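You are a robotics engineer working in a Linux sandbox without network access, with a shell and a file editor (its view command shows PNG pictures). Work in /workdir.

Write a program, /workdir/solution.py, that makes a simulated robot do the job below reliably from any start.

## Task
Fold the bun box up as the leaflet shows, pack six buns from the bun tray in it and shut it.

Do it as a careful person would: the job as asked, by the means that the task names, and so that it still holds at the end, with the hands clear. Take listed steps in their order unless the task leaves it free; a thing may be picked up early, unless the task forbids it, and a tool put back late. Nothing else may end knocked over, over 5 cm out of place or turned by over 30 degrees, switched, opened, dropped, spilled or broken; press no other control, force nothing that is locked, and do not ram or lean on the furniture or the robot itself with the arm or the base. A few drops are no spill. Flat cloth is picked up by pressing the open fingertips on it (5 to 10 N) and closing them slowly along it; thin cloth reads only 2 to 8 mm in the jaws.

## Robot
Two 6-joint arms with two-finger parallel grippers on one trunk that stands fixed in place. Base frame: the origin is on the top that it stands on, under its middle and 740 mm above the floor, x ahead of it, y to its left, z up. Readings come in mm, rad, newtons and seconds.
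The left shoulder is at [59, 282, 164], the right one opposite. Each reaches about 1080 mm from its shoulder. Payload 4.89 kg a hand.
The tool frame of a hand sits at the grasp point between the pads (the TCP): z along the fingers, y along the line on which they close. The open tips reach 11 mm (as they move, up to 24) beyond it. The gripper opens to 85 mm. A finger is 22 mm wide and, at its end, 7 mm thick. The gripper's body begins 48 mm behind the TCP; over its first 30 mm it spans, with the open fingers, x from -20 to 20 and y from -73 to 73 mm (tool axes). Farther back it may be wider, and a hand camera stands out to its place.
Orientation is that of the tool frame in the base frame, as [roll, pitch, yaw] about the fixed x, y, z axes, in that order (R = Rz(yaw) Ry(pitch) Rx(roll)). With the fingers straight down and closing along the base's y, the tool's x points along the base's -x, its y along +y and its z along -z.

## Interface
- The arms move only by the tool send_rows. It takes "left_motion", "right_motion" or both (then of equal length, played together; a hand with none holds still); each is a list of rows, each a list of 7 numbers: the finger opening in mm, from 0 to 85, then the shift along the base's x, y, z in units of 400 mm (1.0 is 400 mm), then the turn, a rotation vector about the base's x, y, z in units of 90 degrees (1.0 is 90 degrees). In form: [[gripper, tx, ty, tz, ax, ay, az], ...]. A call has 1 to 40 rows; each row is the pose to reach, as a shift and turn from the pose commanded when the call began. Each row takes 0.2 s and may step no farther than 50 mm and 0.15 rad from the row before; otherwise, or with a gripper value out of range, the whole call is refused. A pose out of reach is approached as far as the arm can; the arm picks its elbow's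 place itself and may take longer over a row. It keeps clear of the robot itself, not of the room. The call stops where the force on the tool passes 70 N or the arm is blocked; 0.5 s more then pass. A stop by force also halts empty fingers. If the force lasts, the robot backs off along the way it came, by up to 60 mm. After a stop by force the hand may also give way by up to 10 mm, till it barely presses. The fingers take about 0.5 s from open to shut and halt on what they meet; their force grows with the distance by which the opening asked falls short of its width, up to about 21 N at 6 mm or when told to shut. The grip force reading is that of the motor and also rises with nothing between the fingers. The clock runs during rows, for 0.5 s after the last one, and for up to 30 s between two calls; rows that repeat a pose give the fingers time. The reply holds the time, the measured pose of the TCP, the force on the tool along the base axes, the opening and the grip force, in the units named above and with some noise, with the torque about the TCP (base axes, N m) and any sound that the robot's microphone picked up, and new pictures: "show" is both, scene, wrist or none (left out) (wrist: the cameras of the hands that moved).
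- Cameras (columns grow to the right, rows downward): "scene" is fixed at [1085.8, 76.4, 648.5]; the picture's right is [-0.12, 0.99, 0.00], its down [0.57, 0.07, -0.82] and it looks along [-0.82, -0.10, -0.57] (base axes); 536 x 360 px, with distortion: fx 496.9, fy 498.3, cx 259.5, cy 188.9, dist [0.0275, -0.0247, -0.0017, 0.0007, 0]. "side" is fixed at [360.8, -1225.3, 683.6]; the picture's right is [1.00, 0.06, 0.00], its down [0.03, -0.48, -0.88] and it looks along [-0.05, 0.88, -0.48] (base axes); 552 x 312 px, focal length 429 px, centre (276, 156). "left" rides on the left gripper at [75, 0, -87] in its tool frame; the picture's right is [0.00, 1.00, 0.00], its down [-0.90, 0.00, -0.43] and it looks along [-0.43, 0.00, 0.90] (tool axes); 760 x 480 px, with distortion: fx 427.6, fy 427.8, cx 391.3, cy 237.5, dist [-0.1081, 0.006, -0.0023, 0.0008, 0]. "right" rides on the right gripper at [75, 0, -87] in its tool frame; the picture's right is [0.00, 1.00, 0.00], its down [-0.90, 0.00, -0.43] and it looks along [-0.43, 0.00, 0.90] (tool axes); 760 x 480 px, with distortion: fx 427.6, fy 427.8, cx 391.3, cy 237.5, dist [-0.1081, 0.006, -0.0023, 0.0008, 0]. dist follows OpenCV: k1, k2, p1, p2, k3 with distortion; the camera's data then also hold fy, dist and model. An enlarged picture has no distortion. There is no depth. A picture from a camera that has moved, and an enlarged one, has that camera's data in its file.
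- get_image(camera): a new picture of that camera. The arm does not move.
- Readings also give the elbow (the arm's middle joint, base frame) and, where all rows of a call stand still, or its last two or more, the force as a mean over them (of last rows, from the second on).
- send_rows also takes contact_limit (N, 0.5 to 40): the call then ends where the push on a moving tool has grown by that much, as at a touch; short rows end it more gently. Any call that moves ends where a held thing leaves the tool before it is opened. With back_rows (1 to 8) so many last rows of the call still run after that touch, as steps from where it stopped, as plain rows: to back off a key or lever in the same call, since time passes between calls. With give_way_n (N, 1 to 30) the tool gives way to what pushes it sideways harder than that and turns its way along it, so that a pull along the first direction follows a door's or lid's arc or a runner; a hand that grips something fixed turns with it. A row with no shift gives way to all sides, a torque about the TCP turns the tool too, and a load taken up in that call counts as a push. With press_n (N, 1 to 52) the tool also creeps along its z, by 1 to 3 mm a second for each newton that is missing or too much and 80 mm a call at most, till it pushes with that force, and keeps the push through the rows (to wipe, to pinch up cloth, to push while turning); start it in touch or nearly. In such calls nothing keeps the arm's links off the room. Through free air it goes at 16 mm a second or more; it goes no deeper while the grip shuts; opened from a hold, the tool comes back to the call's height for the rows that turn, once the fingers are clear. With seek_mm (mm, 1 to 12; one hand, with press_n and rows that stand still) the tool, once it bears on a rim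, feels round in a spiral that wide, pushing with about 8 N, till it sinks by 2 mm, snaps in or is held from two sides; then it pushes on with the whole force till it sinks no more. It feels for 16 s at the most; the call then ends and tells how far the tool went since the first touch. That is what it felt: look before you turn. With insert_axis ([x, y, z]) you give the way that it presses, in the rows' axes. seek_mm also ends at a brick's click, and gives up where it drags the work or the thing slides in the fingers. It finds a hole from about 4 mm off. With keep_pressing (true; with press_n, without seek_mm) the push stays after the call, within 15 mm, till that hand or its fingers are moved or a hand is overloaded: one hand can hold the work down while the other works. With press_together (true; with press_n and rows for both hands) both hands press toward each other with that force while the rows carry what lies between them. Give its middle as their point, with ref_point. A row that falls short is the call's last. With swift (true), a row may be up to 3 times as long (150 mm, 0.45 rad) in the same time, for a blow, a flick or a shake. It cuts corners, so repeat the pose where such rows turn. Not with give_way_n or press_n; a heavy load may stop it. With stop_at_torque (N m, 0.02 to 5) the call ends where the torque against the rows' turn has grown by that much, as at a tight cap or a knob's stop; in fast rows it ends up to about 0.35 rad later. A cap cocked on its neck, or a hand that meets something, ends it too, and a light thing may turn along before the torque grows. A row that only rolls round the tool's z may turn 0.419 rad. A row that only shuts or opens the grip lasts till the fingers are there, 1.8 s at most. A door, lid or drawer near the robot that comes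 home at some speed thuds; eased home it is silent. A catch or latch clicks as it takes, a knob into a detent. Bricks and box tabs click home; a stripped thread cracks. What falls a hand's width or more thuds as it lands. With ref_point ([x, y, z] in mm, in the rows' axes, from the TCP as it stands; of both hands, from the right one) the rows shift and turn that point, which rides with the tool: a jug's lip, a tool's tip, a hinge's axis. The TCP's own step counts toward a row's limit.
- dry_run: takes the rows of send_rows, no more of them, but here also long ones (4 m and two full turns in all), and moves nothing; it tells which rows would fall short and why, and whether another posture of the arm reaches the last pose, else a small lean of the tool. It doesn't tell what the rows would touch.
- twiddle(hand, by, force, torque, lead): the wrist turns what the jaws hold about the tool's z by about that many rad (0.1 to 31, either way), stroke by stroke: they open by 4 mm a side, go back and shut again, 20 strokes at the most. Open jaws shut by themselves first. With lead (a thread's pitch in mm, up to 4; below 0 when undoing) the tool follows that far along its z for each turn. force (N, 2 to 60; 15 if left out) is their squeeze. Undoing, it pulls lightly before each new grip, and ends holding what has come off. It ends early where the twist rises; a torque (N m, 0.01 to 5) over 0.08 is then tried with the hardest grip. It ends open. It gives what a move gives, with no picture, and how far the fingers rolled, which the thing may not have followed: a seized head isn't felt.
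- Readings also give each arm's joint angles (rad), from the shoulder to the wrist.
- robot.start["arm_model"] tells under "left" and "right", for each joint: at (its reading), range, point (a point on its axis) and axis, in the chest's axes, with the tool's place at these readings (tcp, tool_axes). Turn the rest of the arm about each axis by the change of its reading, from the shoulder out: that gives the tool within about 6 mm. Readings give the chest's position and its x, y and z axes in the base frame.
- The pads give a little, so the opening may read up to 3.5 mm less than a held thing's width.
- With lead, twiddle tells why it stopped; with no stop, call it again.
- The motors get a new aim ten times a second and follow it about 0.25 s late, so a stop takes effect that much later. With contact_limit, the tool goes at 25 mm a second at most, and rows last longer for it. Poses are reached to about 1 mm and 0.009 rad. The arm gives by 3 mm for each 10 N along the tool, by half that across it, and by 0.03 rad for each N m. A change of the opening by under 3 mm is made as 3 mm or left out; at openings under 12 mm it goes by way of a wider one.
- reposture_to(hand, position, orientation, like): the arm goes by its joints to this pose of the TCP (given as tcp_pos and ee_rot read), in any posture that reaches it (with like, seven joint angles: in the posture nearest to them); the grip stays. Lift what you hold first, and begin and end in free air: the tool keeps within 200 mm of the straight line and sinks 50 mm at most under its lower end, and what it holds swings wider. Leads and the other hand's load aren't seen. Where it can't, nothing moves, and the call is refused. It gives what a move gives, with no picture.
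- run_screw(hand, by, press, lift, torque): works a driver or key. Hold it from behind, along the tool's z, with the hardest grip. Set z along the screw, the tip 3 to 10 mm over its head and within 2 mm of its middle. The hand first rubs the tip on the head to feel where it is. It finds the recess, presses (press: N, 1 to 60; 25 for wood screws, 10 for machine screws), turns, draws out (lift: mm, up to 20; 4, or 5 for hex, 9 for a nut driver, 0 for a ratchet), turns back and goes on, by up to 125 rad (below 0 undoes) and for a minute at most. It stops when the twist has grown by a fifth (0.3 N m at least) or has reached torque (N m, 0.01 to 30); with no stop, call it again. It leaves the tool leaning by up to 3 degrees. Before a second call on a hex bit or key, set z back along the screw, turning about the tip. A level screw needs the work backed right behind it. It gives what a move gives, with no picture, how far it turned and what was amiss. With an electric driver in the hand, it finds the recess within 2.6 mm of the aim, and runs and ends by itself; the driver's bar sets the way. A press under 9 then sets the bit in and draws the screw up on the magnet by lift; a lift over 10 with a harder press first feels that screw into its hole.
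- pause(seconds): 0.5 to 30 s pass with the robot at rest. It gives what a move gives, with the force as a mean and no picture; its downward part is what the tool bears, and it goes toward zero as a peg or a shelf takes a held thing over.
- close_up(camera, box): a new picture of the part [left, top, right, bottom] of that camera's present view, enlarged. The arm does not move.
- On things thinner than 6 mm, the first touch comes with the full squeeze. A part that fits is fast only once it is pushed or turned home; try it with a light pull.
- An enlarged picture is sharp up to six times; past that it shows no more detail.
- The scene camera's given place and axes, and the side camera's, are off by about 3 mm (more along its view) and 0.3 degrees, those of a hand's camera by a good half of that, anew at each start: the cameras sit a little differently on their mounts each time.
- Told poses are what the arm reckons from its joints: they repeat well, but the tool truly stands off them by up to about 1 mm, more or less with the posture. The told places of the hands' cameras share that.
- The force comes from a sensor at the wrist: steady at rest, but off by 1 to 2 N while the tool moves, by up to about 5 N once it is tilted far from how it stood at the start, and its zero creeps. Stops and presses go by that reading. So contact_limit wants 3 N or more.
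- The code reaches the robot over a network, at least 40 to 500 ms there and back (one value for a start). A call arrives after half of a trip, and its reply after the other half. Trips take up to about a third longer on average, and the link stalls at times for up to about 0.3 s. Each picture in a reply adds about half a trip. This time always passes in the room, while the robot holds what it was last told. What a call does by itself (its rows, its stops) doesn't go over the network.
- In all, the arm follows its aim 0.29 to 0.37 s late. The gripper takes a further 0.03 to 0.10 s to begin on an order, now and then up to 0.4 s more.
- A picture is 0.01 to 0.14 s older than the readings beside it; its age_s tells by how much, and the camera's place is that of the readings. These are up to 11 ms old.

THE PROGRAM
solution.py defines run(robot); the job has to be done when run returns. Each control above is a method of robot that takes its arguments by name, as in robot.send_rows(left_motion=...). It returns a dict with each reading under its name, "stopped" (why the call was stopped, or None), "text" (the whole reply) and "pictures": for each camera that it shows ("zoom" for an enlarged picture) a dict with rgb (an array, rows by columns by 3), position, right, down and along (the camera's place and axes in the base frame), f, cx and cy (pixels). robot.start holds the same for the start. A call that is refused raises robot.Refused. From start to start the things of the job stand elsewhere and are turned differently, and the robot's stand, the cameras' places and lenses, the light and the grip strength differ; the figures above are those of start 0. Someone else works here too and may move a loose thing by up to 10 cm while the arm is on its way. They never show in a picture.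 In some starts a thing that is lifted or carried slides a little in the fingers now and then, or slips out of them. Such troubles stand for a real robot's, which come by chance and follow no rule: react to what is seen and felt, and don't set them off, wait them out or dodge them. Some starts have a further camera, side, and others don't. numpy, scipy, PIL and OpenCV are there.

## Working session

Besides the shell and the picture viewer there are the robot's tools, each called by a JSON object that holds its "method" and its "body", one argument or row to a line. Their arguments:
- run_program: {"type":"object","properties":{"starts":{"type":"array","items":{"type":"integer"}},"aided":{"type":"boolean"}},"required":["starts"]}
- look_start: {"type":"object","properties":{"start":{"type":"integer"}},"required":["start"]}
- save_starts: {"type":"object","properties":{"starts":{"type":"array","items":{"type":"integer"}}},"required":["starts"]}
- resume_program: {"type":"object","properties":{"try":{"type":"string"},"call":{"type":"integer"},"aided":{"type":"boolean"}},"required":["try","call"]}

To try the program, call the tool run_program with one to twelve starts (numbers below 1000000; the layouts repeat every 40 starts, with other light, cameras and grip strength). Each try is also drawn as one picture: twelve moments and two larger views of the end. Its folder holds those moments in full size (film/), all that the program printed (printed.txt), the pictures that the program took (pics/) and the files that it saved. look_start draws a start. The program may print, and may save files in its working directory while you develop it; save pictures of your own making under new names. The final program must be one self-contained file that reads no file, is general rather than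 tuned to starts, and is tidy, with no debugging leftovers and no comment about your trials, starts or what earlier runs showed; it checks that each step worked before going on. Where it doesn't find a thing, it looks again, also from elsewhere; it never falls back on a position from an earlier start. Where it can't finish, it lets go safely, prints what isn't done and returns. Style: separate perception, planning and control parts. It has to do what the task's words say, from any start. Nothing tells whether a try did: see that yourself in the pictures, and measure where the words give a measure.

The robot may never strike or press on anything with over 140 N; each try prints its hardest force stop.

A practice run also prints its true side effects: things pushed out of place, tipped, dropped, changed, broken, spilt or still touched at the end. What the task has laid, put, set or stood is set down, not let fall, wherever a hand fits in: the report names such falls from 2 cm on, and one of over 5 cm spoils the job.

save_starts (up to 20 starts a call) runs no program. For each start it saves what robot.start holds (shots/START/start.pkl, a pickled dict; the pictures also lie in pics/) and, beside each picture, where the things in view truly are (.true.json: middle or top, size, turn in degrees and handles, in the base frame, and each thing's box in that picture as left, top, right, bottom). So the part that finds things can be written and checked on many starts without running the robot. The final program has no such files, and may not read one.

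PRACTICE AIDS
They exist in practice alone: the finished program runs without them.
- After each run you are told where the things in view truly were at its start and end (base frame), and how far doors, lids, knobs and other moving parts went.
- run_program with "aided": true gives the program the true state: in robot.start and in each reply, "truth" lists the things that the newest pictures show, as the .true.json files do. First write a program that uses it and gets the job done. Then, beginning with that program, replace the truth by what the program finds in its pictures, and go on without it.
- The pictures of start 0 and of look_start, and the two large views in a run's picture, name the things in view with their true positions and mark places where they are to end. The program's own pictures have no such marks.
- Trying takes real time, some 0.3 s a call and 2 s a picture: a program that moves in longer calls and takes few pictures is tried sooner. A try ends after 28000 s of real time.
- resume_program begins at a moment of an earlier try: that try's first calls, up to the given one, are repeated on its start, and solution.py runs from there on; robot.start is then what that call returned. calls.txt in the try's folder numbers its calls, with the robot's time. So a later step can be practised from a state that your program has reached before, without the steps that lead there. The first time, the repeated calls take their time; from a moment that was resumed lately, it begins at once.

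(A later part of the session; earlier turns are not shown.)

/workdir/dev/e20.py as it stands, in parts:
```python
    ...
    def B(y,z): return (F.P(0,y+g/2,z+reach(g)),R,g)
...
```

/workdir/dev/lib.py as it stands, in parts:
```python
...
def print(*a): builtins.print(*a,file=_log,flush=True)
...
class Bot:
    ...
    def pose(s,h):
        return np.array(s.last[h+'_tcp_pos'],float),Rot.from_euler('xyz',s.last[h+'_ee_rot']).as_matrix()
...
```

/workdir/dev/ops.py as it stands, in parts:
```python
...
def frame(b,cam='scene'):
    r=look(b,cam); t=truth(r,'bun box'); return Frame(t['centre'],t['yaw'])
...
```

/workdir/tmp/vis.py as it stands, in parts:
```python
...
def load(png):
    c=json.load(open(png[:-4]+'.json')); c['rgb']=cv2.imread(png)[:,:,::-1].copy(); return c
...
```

View /workdir/tmp/m.png

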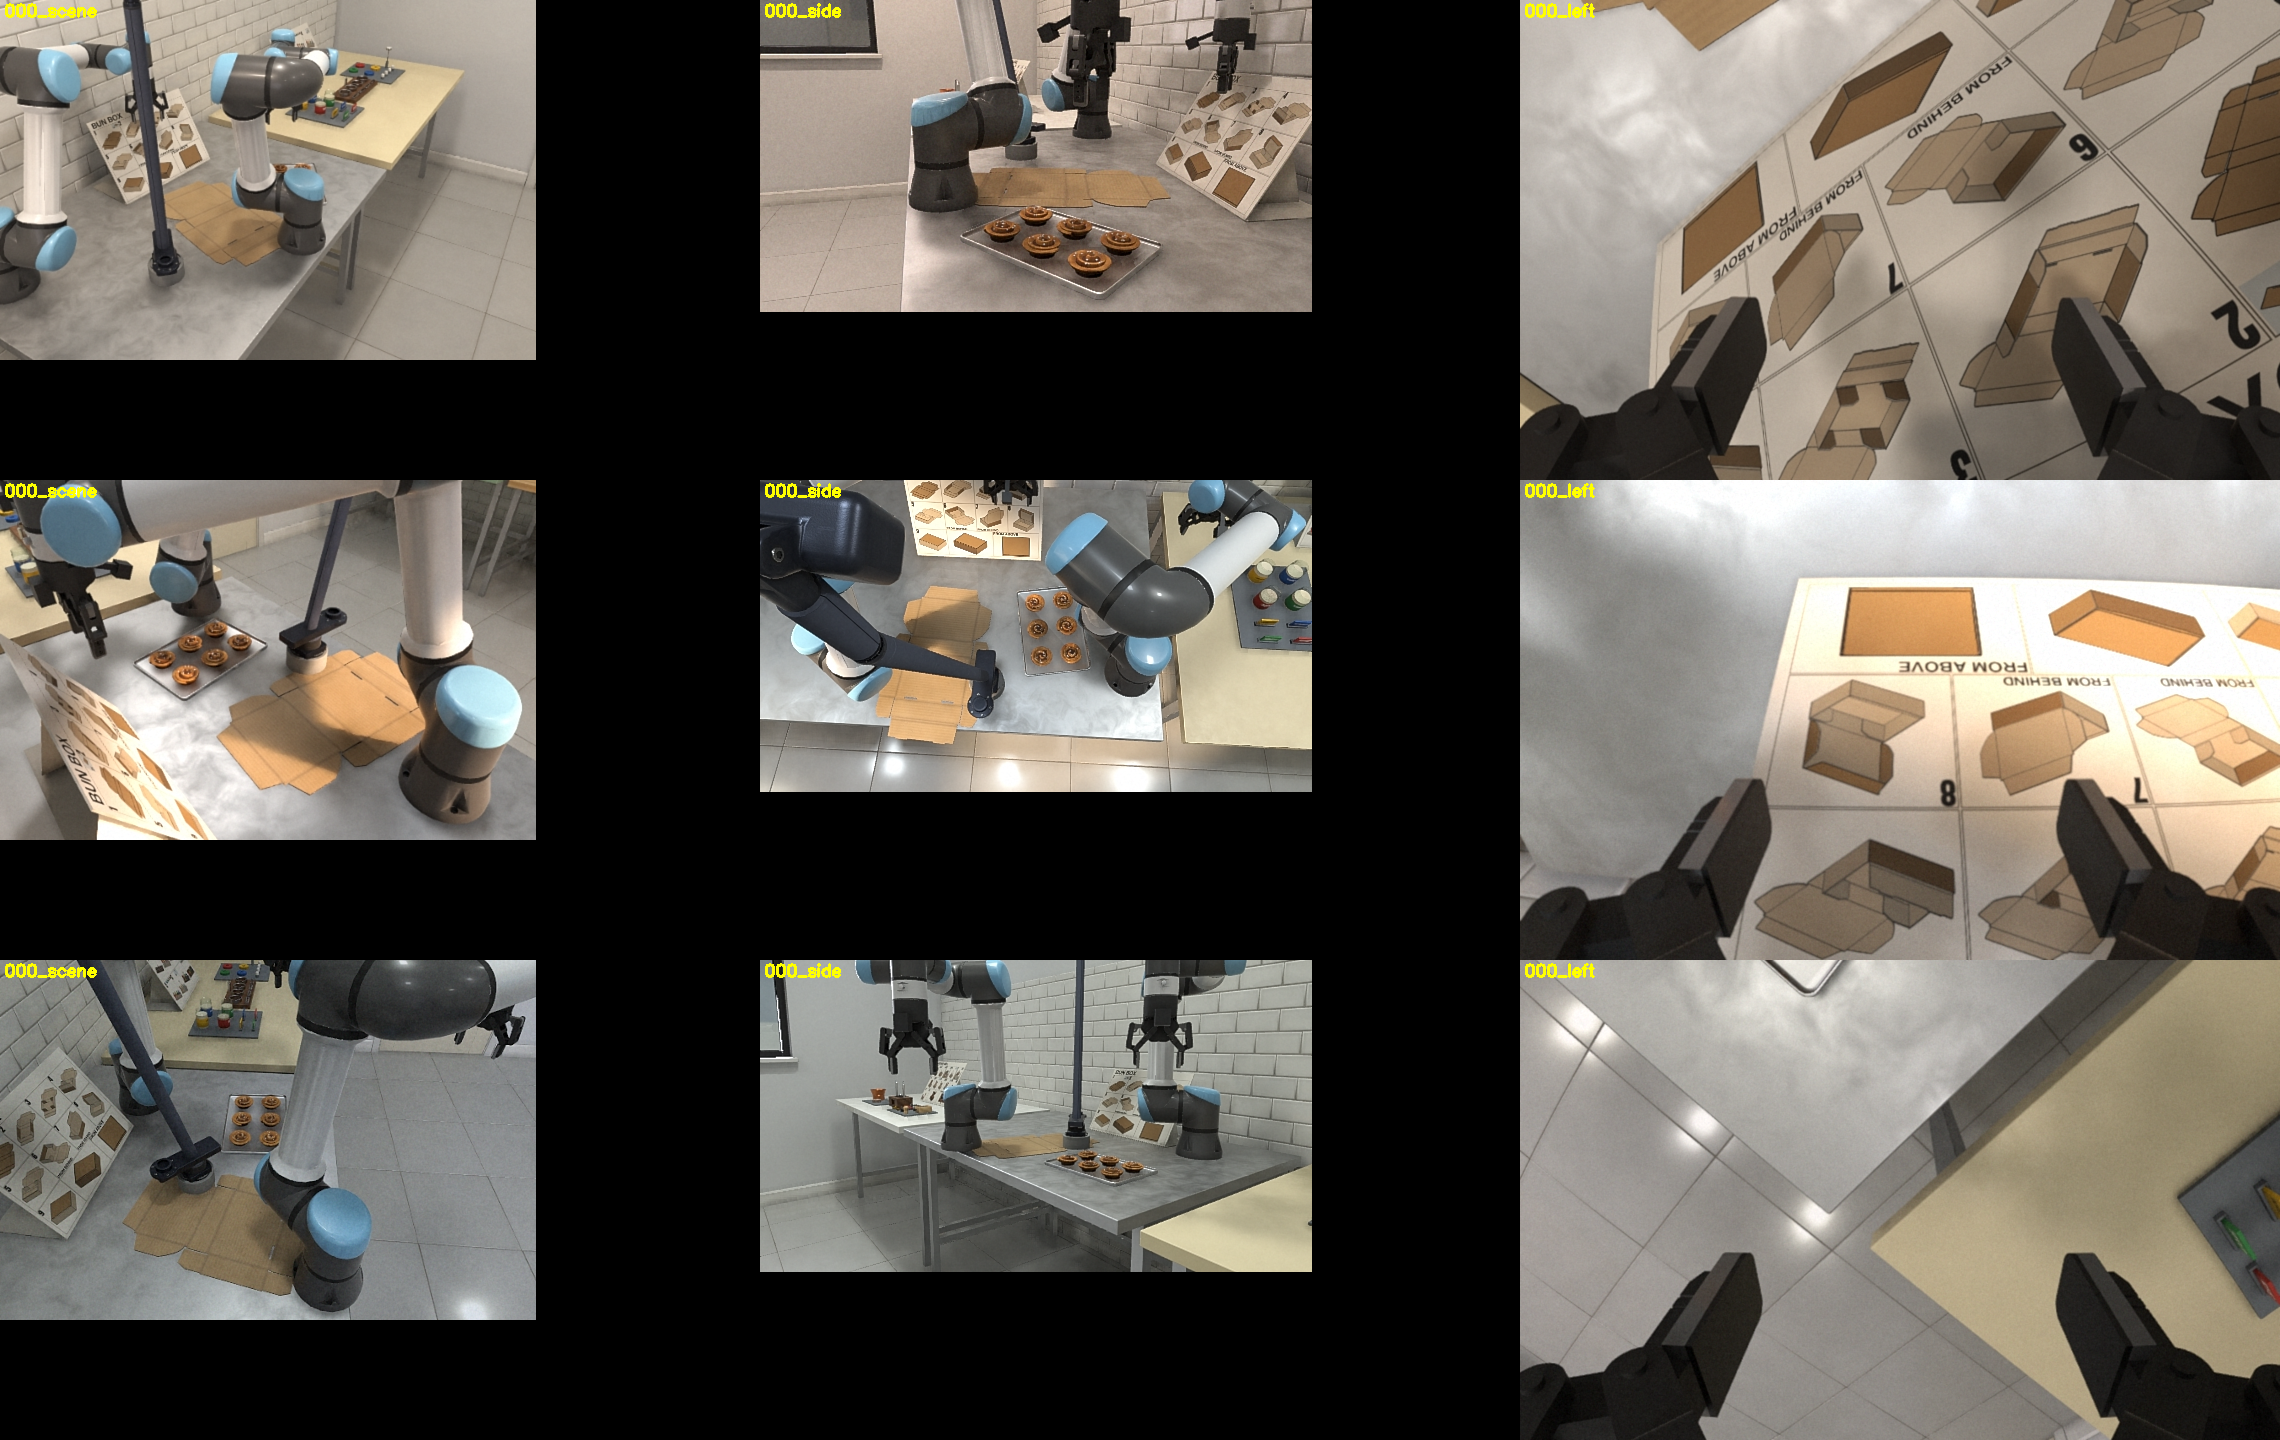

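```bash
mkdir -p /workdir/src; cd /workdir; cat > src/00_head.py <<'E'
"""Folds the bun box up, packs six buns in it and shuts it.

Lengths are in mm and angles in degrees. The parts, in this order: the models of the box and
the arms, perception, planning, control, and the job that ties them together.
"""
import itertools
from collections import namedtuple

import cv2
import numpy as np
from scipy.spatial.transform import Rotation

X, Y, UP = np.eye(3)
DOWN = -UP
HANDS = ('left', 'right')


class Trouble(Exception):
    """A step did not go as planned."""


def other(hand):
    return HANDS[hand == 'left']


def sin(degrees):
    return np.sin(np.radians(degrees))


def cos(degrees):
    return np.cos(np.radians(degrees))


def wrap(degrees):
    return (degrees + 180) % 360 - 180


def vec(*values):
    return np.array(values, float)


def dot(a, b):
    return np.einsum('...i,...i->...', a, b)


def norm(v):
    return np.sqrt(dot(v, v))


def unit(v):
    v = np.asarray(v, float)
    return v / (norm(v)[..., None] + 1e-12)


def turn(axis, degrees):
    return Rotation.from_rotvec(unit(axis) * np.radians(degrees)).as_matrix()


def heading(degrees):
    return np.stack([cos(degrees), sin(degrees), 0 * np.asarray(degrees)], -1)


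def yaw_matrix(degrees):
    x = heading(degrees)
    return np.stack([x, np.cross(UP, x), np.broadcast_to(UP, x.shape)], -1)


def to_world(spot, points):
    """Points of a frame that lies on the table at spot (x, y, yaw), in the base frame."""
    return np.asarray(points, float) @ yaw_matrix(spot[2]).T + vec(spot[0], spot[1], 0)


def to_local(spot, points):
    return (np.asarray(points, float) - vec(spot[0], spot[1], 0)) @ yaw_matrix(spot[2])


E
cat > src/20_arm.py <<'E'
# ---------------------------------------------------------------- model: the arms

Pose = namedtuple('Pose', 'p R gap')
Capsules = namedtuple('Capsules', 'a b r')

SIDE = {'left': 1, 'right': -1}
SHOULDER = {hand: vec(60, 420 * side, 164) for hand, side in SIDE.items()}
UPPER_ARM, FOREARM, WRIST_OFFSET, WRIST_LINK, WRIST_TO_TCP = 425, 392.2, 133.3, 100, 242
CAMERA_TILT = 25.5

# The capsules of an arm: shoulder, upper arm, elbow, forearm, two wrist links, and from HAND on
# the hand's body, palm, camera, two knuckles and, from FINGERS on, two fingers.
ARM_RADII = vec(66, 52, 58, 42, 48, 41, 40, 22, 21, 11, 11, 11, 11)
WRIST, HAND, FINGERS = 4, 6, 11


def capsules(*items):
    a, b, r = zip(*items)
    return Capsules(np.array(a, float), np.array(b, float), np.array(r, float))


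def join(*groups):
    return Capsules(*(np.concatenate(field) for field in zip(*groups)))


def some(group, index):
    return Capsules(group.a[..., index, :], group.b[..., index, :], group.r[index])


MAST = capsules(((0, 0, 0), (0, 0, 900), 24), ((0, 0, 0), (0, 0, 25), 50),
                ((15, 0, 70), (-90, 0, 70), 35))
PEDESTAL = {hand: capsules((at - 164 * UP, at, 76)) for hand, at in SHOULDER.items()}


def clearance(one, two):
    """The least distance between two groups of capsules; both may come in batches."""
    a, b = one.a[..., :, None, :], two.a[..., None, :, :]
    u, v, w = one.b[..., :, None, :] - a, two.b[..., None, :, :] - b, a - b
    uu, uv, vv, uw, vw = dot(u, u) + 1e-6, dot(u, v), dot(v, v) + 1e-6, dot(u, w), dot(v, w)
    s = np.clip((uv * vw - vv * uw) / (uu * vv - uv * uv + 1e-3), 0, 1)
    t = np.clip((uv * s + vw) / vv, 0, 1)
    s = np.clip((uv * t - uw) / uu, 0, 1)
    apart = norm(w + s[..., None] * u - t[..., None] * v)
    return (apart - one.r[:, None] - two.r).min((-1, -2))


def tip_reach(gap):
    """How far the fingertips stand out beyond the TCP at this opening."""
    return 24 + 57.15 * (np.sqrt(1 - (np.asarray(gap) / 114.3 - 0.0924) ** 2) - 0.9957)


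def tool_axes(along, closing):
    z = unit(along)
    y = unit(closing - z * dot(closing, z))
    return np.column_stack([np.cross(y, z), y, z])


def tip_at(point, R, gap=0):
    return Pose(point - R[:, 2] * tip_reach(gap), R, gap)


def shifted(pose, by):
    return pose._replace(p=pose.p + by)


def stack(poses):
    return Pose(*(np.array(field, float) for field in zip(*poses)))


def placed(spot, pose):
    """Poses given in the box frame, in the base frame; a batch of spots adds a first axis."""
    spot = np.asarray(spot, float)
    spot = spot.reshape(spot.shape[:-1] + (1,) * np.ndim(pose.gap) + (3,))
    M = yaw_matrix(spot[..., 2])
    p = dot(M, pose.p[..., None, :]) + spot * vec(1, 1, 0)
    return Pose(p, M @ pose.R, pose.gap + 0 * p[..., 0])


def hand_segments(pose):
    """The two ends of each capsule from HAND on."""
    p, (x, y, z) = pose.p, np.moveaxis(pose.R, -1, 0)
    gap = np.asarray(pose.gap, float)[..., None]
    wide = gap / 85
    ends = [(p - 255 * z, p - 135 * z), (p - 76 * z - 22 * y, p - 76 * z + 22 * y),
            (p + 82 * x - 98 * z, p + 45 * x - 116 * z)]
    ends += [(p + s * (52 + 13 * wide) * y - (62 + 22 * wide) * z,
              p + s * (22 + 44 * wide) * y - (26 + 12 * wide) * z) for s in (1, -1)]
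    ends += [(p + s * (gap / 2 + 4) * y - (45 + 5 * wide) * z,
              p + s * (gap / 2 + 2) * y + (tip_reach(gap) - 10) * z) for s in (1, -1)]
    return ends


def as_capsules(ends, radii):
    return Capsules(*(np.stack(np.broadcast_arrays(*field), -2) for field in zip(*ends)), radii)


def hand_capsules(pose):
    return as_capsules(hand_segments(pose), ARM_RADII[HAND:])


def wrist_axes(hand, p, z):
    """The wrist's centre from the shoulder, the arm's plane and the axis of the fifth joint."""
    side = SIDE[hand]
    wrist = p - WRIST_TO_TCP * z - SHOULDER[hand]
    out = np.maximum(norm(wrist[..., :2]), WRIST_OFFSET + 1)
    swing = np.degrees(np.arctan2(wrist[..., 1], wrist[..., 0])
                       + side * np.arcsin(WRIST_OFFSET / out))
    ahead = heading(swing)
    inward = side * np.cross(ahead, UP)
    return wrist, swing, ahead, inward, side * unit(np.cross(inward, z))


class Arm:
    """The joint angles and the capsules of an arm at a pose, or at a batch of poses."""

    def __init__(self, hand, pose):
        z, x = pose.R[..., 2], pose.R[..., 0]
        wrist, self.swing, ahead, inward, fifth = wrist_axes(hand, pose.p, z)
        span = wrist - WRIST_LINK * fifth
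        far, high = dot(span, ahead), span[..., 2]
        self.bend = np.degrees(np.arccos(np.clip(
            (far ** 2 + high ** 2 - UPPER_ARM ** 2 - FOREARM ** 2) / (2 * UPPER_ARM * FOREARM),
            -1, 1)))
        self.lean = np.degrees(np.arctan2(far, high) - np.arctan2(
            FOREARM * sin(self.bend), UPPER_ARM + FOREARM * cos(self.bend)))
        self.roll = np.degrees(np.arctan2(dot(np.cross(fifth, x), z), -dot(fifth, x)))
        base = SHOULDER[hand]
        elbow = base + UPPER_ARM * (ahead * sin(self.lean)[..., None]
                                    + UP * cos(self.lean)[..., None])
        centre = base + wrist
        first = centre - WRIST_LINK * fifth - WRIST_OFFSET * inward
        ends = [(base + 38 * inward, base + 150 * inward),
                (base + 138 * inward, elbow + 138 * inward),
                (elbow + 20 * inward, elbow + 145 * inward), (elbow, first),
                (first, first + 110 * inward), (centre - 122 * fifth, centre)]
        self.hand = hand
        self.body = as_capsules(ends + hand_segments(pose), ARM_RADII)

    def own_margin(self):
        """How far the arm is from its joints' ends and from its own pedestal and shoulder."""
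        joints = np.minimum.reduce([2 * (168 - abs(self.roll)), 3 * (160 - self.bend),
                                    self.bend - 15, 130 - abs(self.swing)])
        return np.minimum.reduce([
            joints,
            clearance(some(self.body, slice(WRIST, None)), PEDESTAL[self.hand]) - 16,
            clearance(some(self.body, slice(WRIST + 1, None)), some(self.body, slice(2))) - 20])


def rolled(hand, p, z, roll):
    """The tool's axes, given its z and the angle of the last joint."""
    fifth = wrist_axes(hand, p, z)[4]
    x = np.cross(z, fifth) * sin(roll)[..., None] - fifth * cos(roll)[..., None]
    return np.stack([x, np.cross(z, x), z], -1)


E
cat > tmp/t_arm.py <<'E'
for f in('00_head','20_arm'): exec(open(f'src/{f}.py').read())
import pickle,collections
for i in(0,6,22,37):
    s=pickle.load(open(f'shots/{i}/start.pkl','rb'))
    for h in HANDS:
        P=Pose(vec(*s[h+'_tcp_pos']),Rotation.from_euler('xyz',s[h+'_ee_rot']).as_matrix(),85.); A=Arm(h,P)
        print(np.round(np.radians([A.swing,A.lean,A.bend,A.roll]),3),s[h+'_joint angles'],A.own_margin().round(),abs(rolled(h,P.p,P.R[:,2],A.roll)-P.R).max().round(6))
S=pickle.load(open('tmp/S.pkl','rb')); out=collections.defaultdict(list)
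for s in S:
    fh,pf,Rf,m,w,k,why=s[:7]
    if not k: continue
    A=Arm(m,Pose(*w[k])); B=Arm(fh,Pose(pf,Rf,0.))
    c=[A.own_margin(),clearance(A.body,B.body),clearance(A.body,MAST),clearance(A.body,PEDESTAL[fh])]
    out[why,int(np.argmin(c))].append(min(c))
for k,v in out.items(): print(k,len(v),np.percentile(v,[0,10,50,90,99,100]).round())
E
python3 tmp/t_arm.py
```

```text
[-0.01  -0.073  1.833  0.009] [0.009, -0.073, 0.0, 1.833, 1.761, 1.571, 0.009] 90.0 0.0
[ 0.1    0.044  1.609 -0.1  ] [0.099, 0.044, 0.0, 1.609, 1.653, 1.569, 0.099] 77.0 0.0
[ 0.413 -0.233  2.05  -0.414] [-0.415, -0.232, 0.0, 2.051, 1.817, 1.571, -0.415] 102.0 0.0
[ 0.59   0.245  1.521 -0.59 ] [0.588, 0.244, 0.0, 1.522, 1.768, 1.571, 0.588] 72.0 0.0
[ 1.543  0.053  1.765 -1.542] [-1.545, 0.054, 0.0, 1.765, 1.815, 1.569, -1.543] 42.0 0.0
[ 0.503  0.388  1.391 -0.503] [0.501, 0.389, 0.0, 1.389, 1.78, 1.571, 0.501] 65.0 0.0
[-0.635  0.303  1.476  0.635] [0.634, 0.304, 0.0, 1.477, 1.778, 1.571, 0.634] 70.0 0.0
[-0.781 -0.301  2.116  0.78 ] [-0.784, -0.302, 0.0, 2.115, 1.817, 1.571, -0.782] 85.0 0.0
('the arm would meet the other arm', 1) 788 [-60. -33. -11.   1.  17.  59.]
("the arm would meet the robot's body", 0) 58 [-29. -14.  -2.   3.   4.   4.]
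("the arm would meet the robot's body", 2) 41 [-51. -36. -13.  -1.  10.  12.]
('joint 6 at its end (1 is at the shoulder)', 1) 15 [-19. -13.  34.  66.  74.  75.]
('joint 6 at its end (1 is at the shoulder)', 0) 19 [24. 36. 52. 70. 72. 73.]
('joint 6 at its end (1 is at the shoulder)', 2) 2 [21. 22. 28. 34. 36. 36.]
('the arm would meet the other arm', 2) 1 [-6. -6. -6. -6. -6. -6.]
("the arm would meet the robot's body", 1) 1 [-10. -10. -10. -10. -10. -10.]
```

```bash
cd /workdir; cat > dev/log.py <<'E'
import time, builtins, pickle
_t0 = time.time()
_log = open('log.txt', 'w')
def print(*a): builtins.print(*a, file=_log, flush=True)
np.set_printoptions(precision=1, suppress=True, linewidth=200)
E
cat > dev/s1.py <<'E'
def glance(hand, pose, tilt, toward):
    wrist = pose.p - WRIST_TO_TCP * pose.R[:, 2]
    way = unit((toward - wrist) * vec(1, 1, 0))
    z = way * sin(tilt) + DOWN * cos(tilt)
    return Pose(wrist + WRIST_TO_TCP * z, tool_axes(z, np.cross(z, way)), pose.gap)
def run(robot):
    r = robot.start
    get = lambda h: Pose(vec(*r[h+'_tcp_pos']), Rotation.from_euler('xyz', r[h+'_ee_rot']).as_matrix(), 85.)
    P0 = {h: get(h) for h in HANDS}; D = [r]
    for tilt in (26, 58):
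        rows = {}
        for h in HANDS:
            a = get(h); b = glance(h, P0[h], tilt, vec(50, 100*SIDE[h], 0))
            A = Arm(h, b); print(h, tilt, b.p, A.own_margin(), A.lean, A.roll)
            rv = Rotation.from_matrix(b.R @ a.R.T).as_rotvec()
            rows[h+'_motion'] = [[85., *map(float, (b.p-a.p)*t/400), *map(float, rv*t/(np.pi/2))] for t in np.linspace(0, 1, 13)[1:]]
        r = robot.send_rows(**rows, show='both'); print(r['stopped'], r['text'][-300:] if 'reach' in r['text'] else '')
        D.append(r)
    D.append(robot.get_image(camera='side'))
    pickle.dump(D, open('survey.pkl', 'wb'))
E
./mk src/00_head.py dev/log.py src/20_arm.py dev/s1.py
```

```text
(no output)
```

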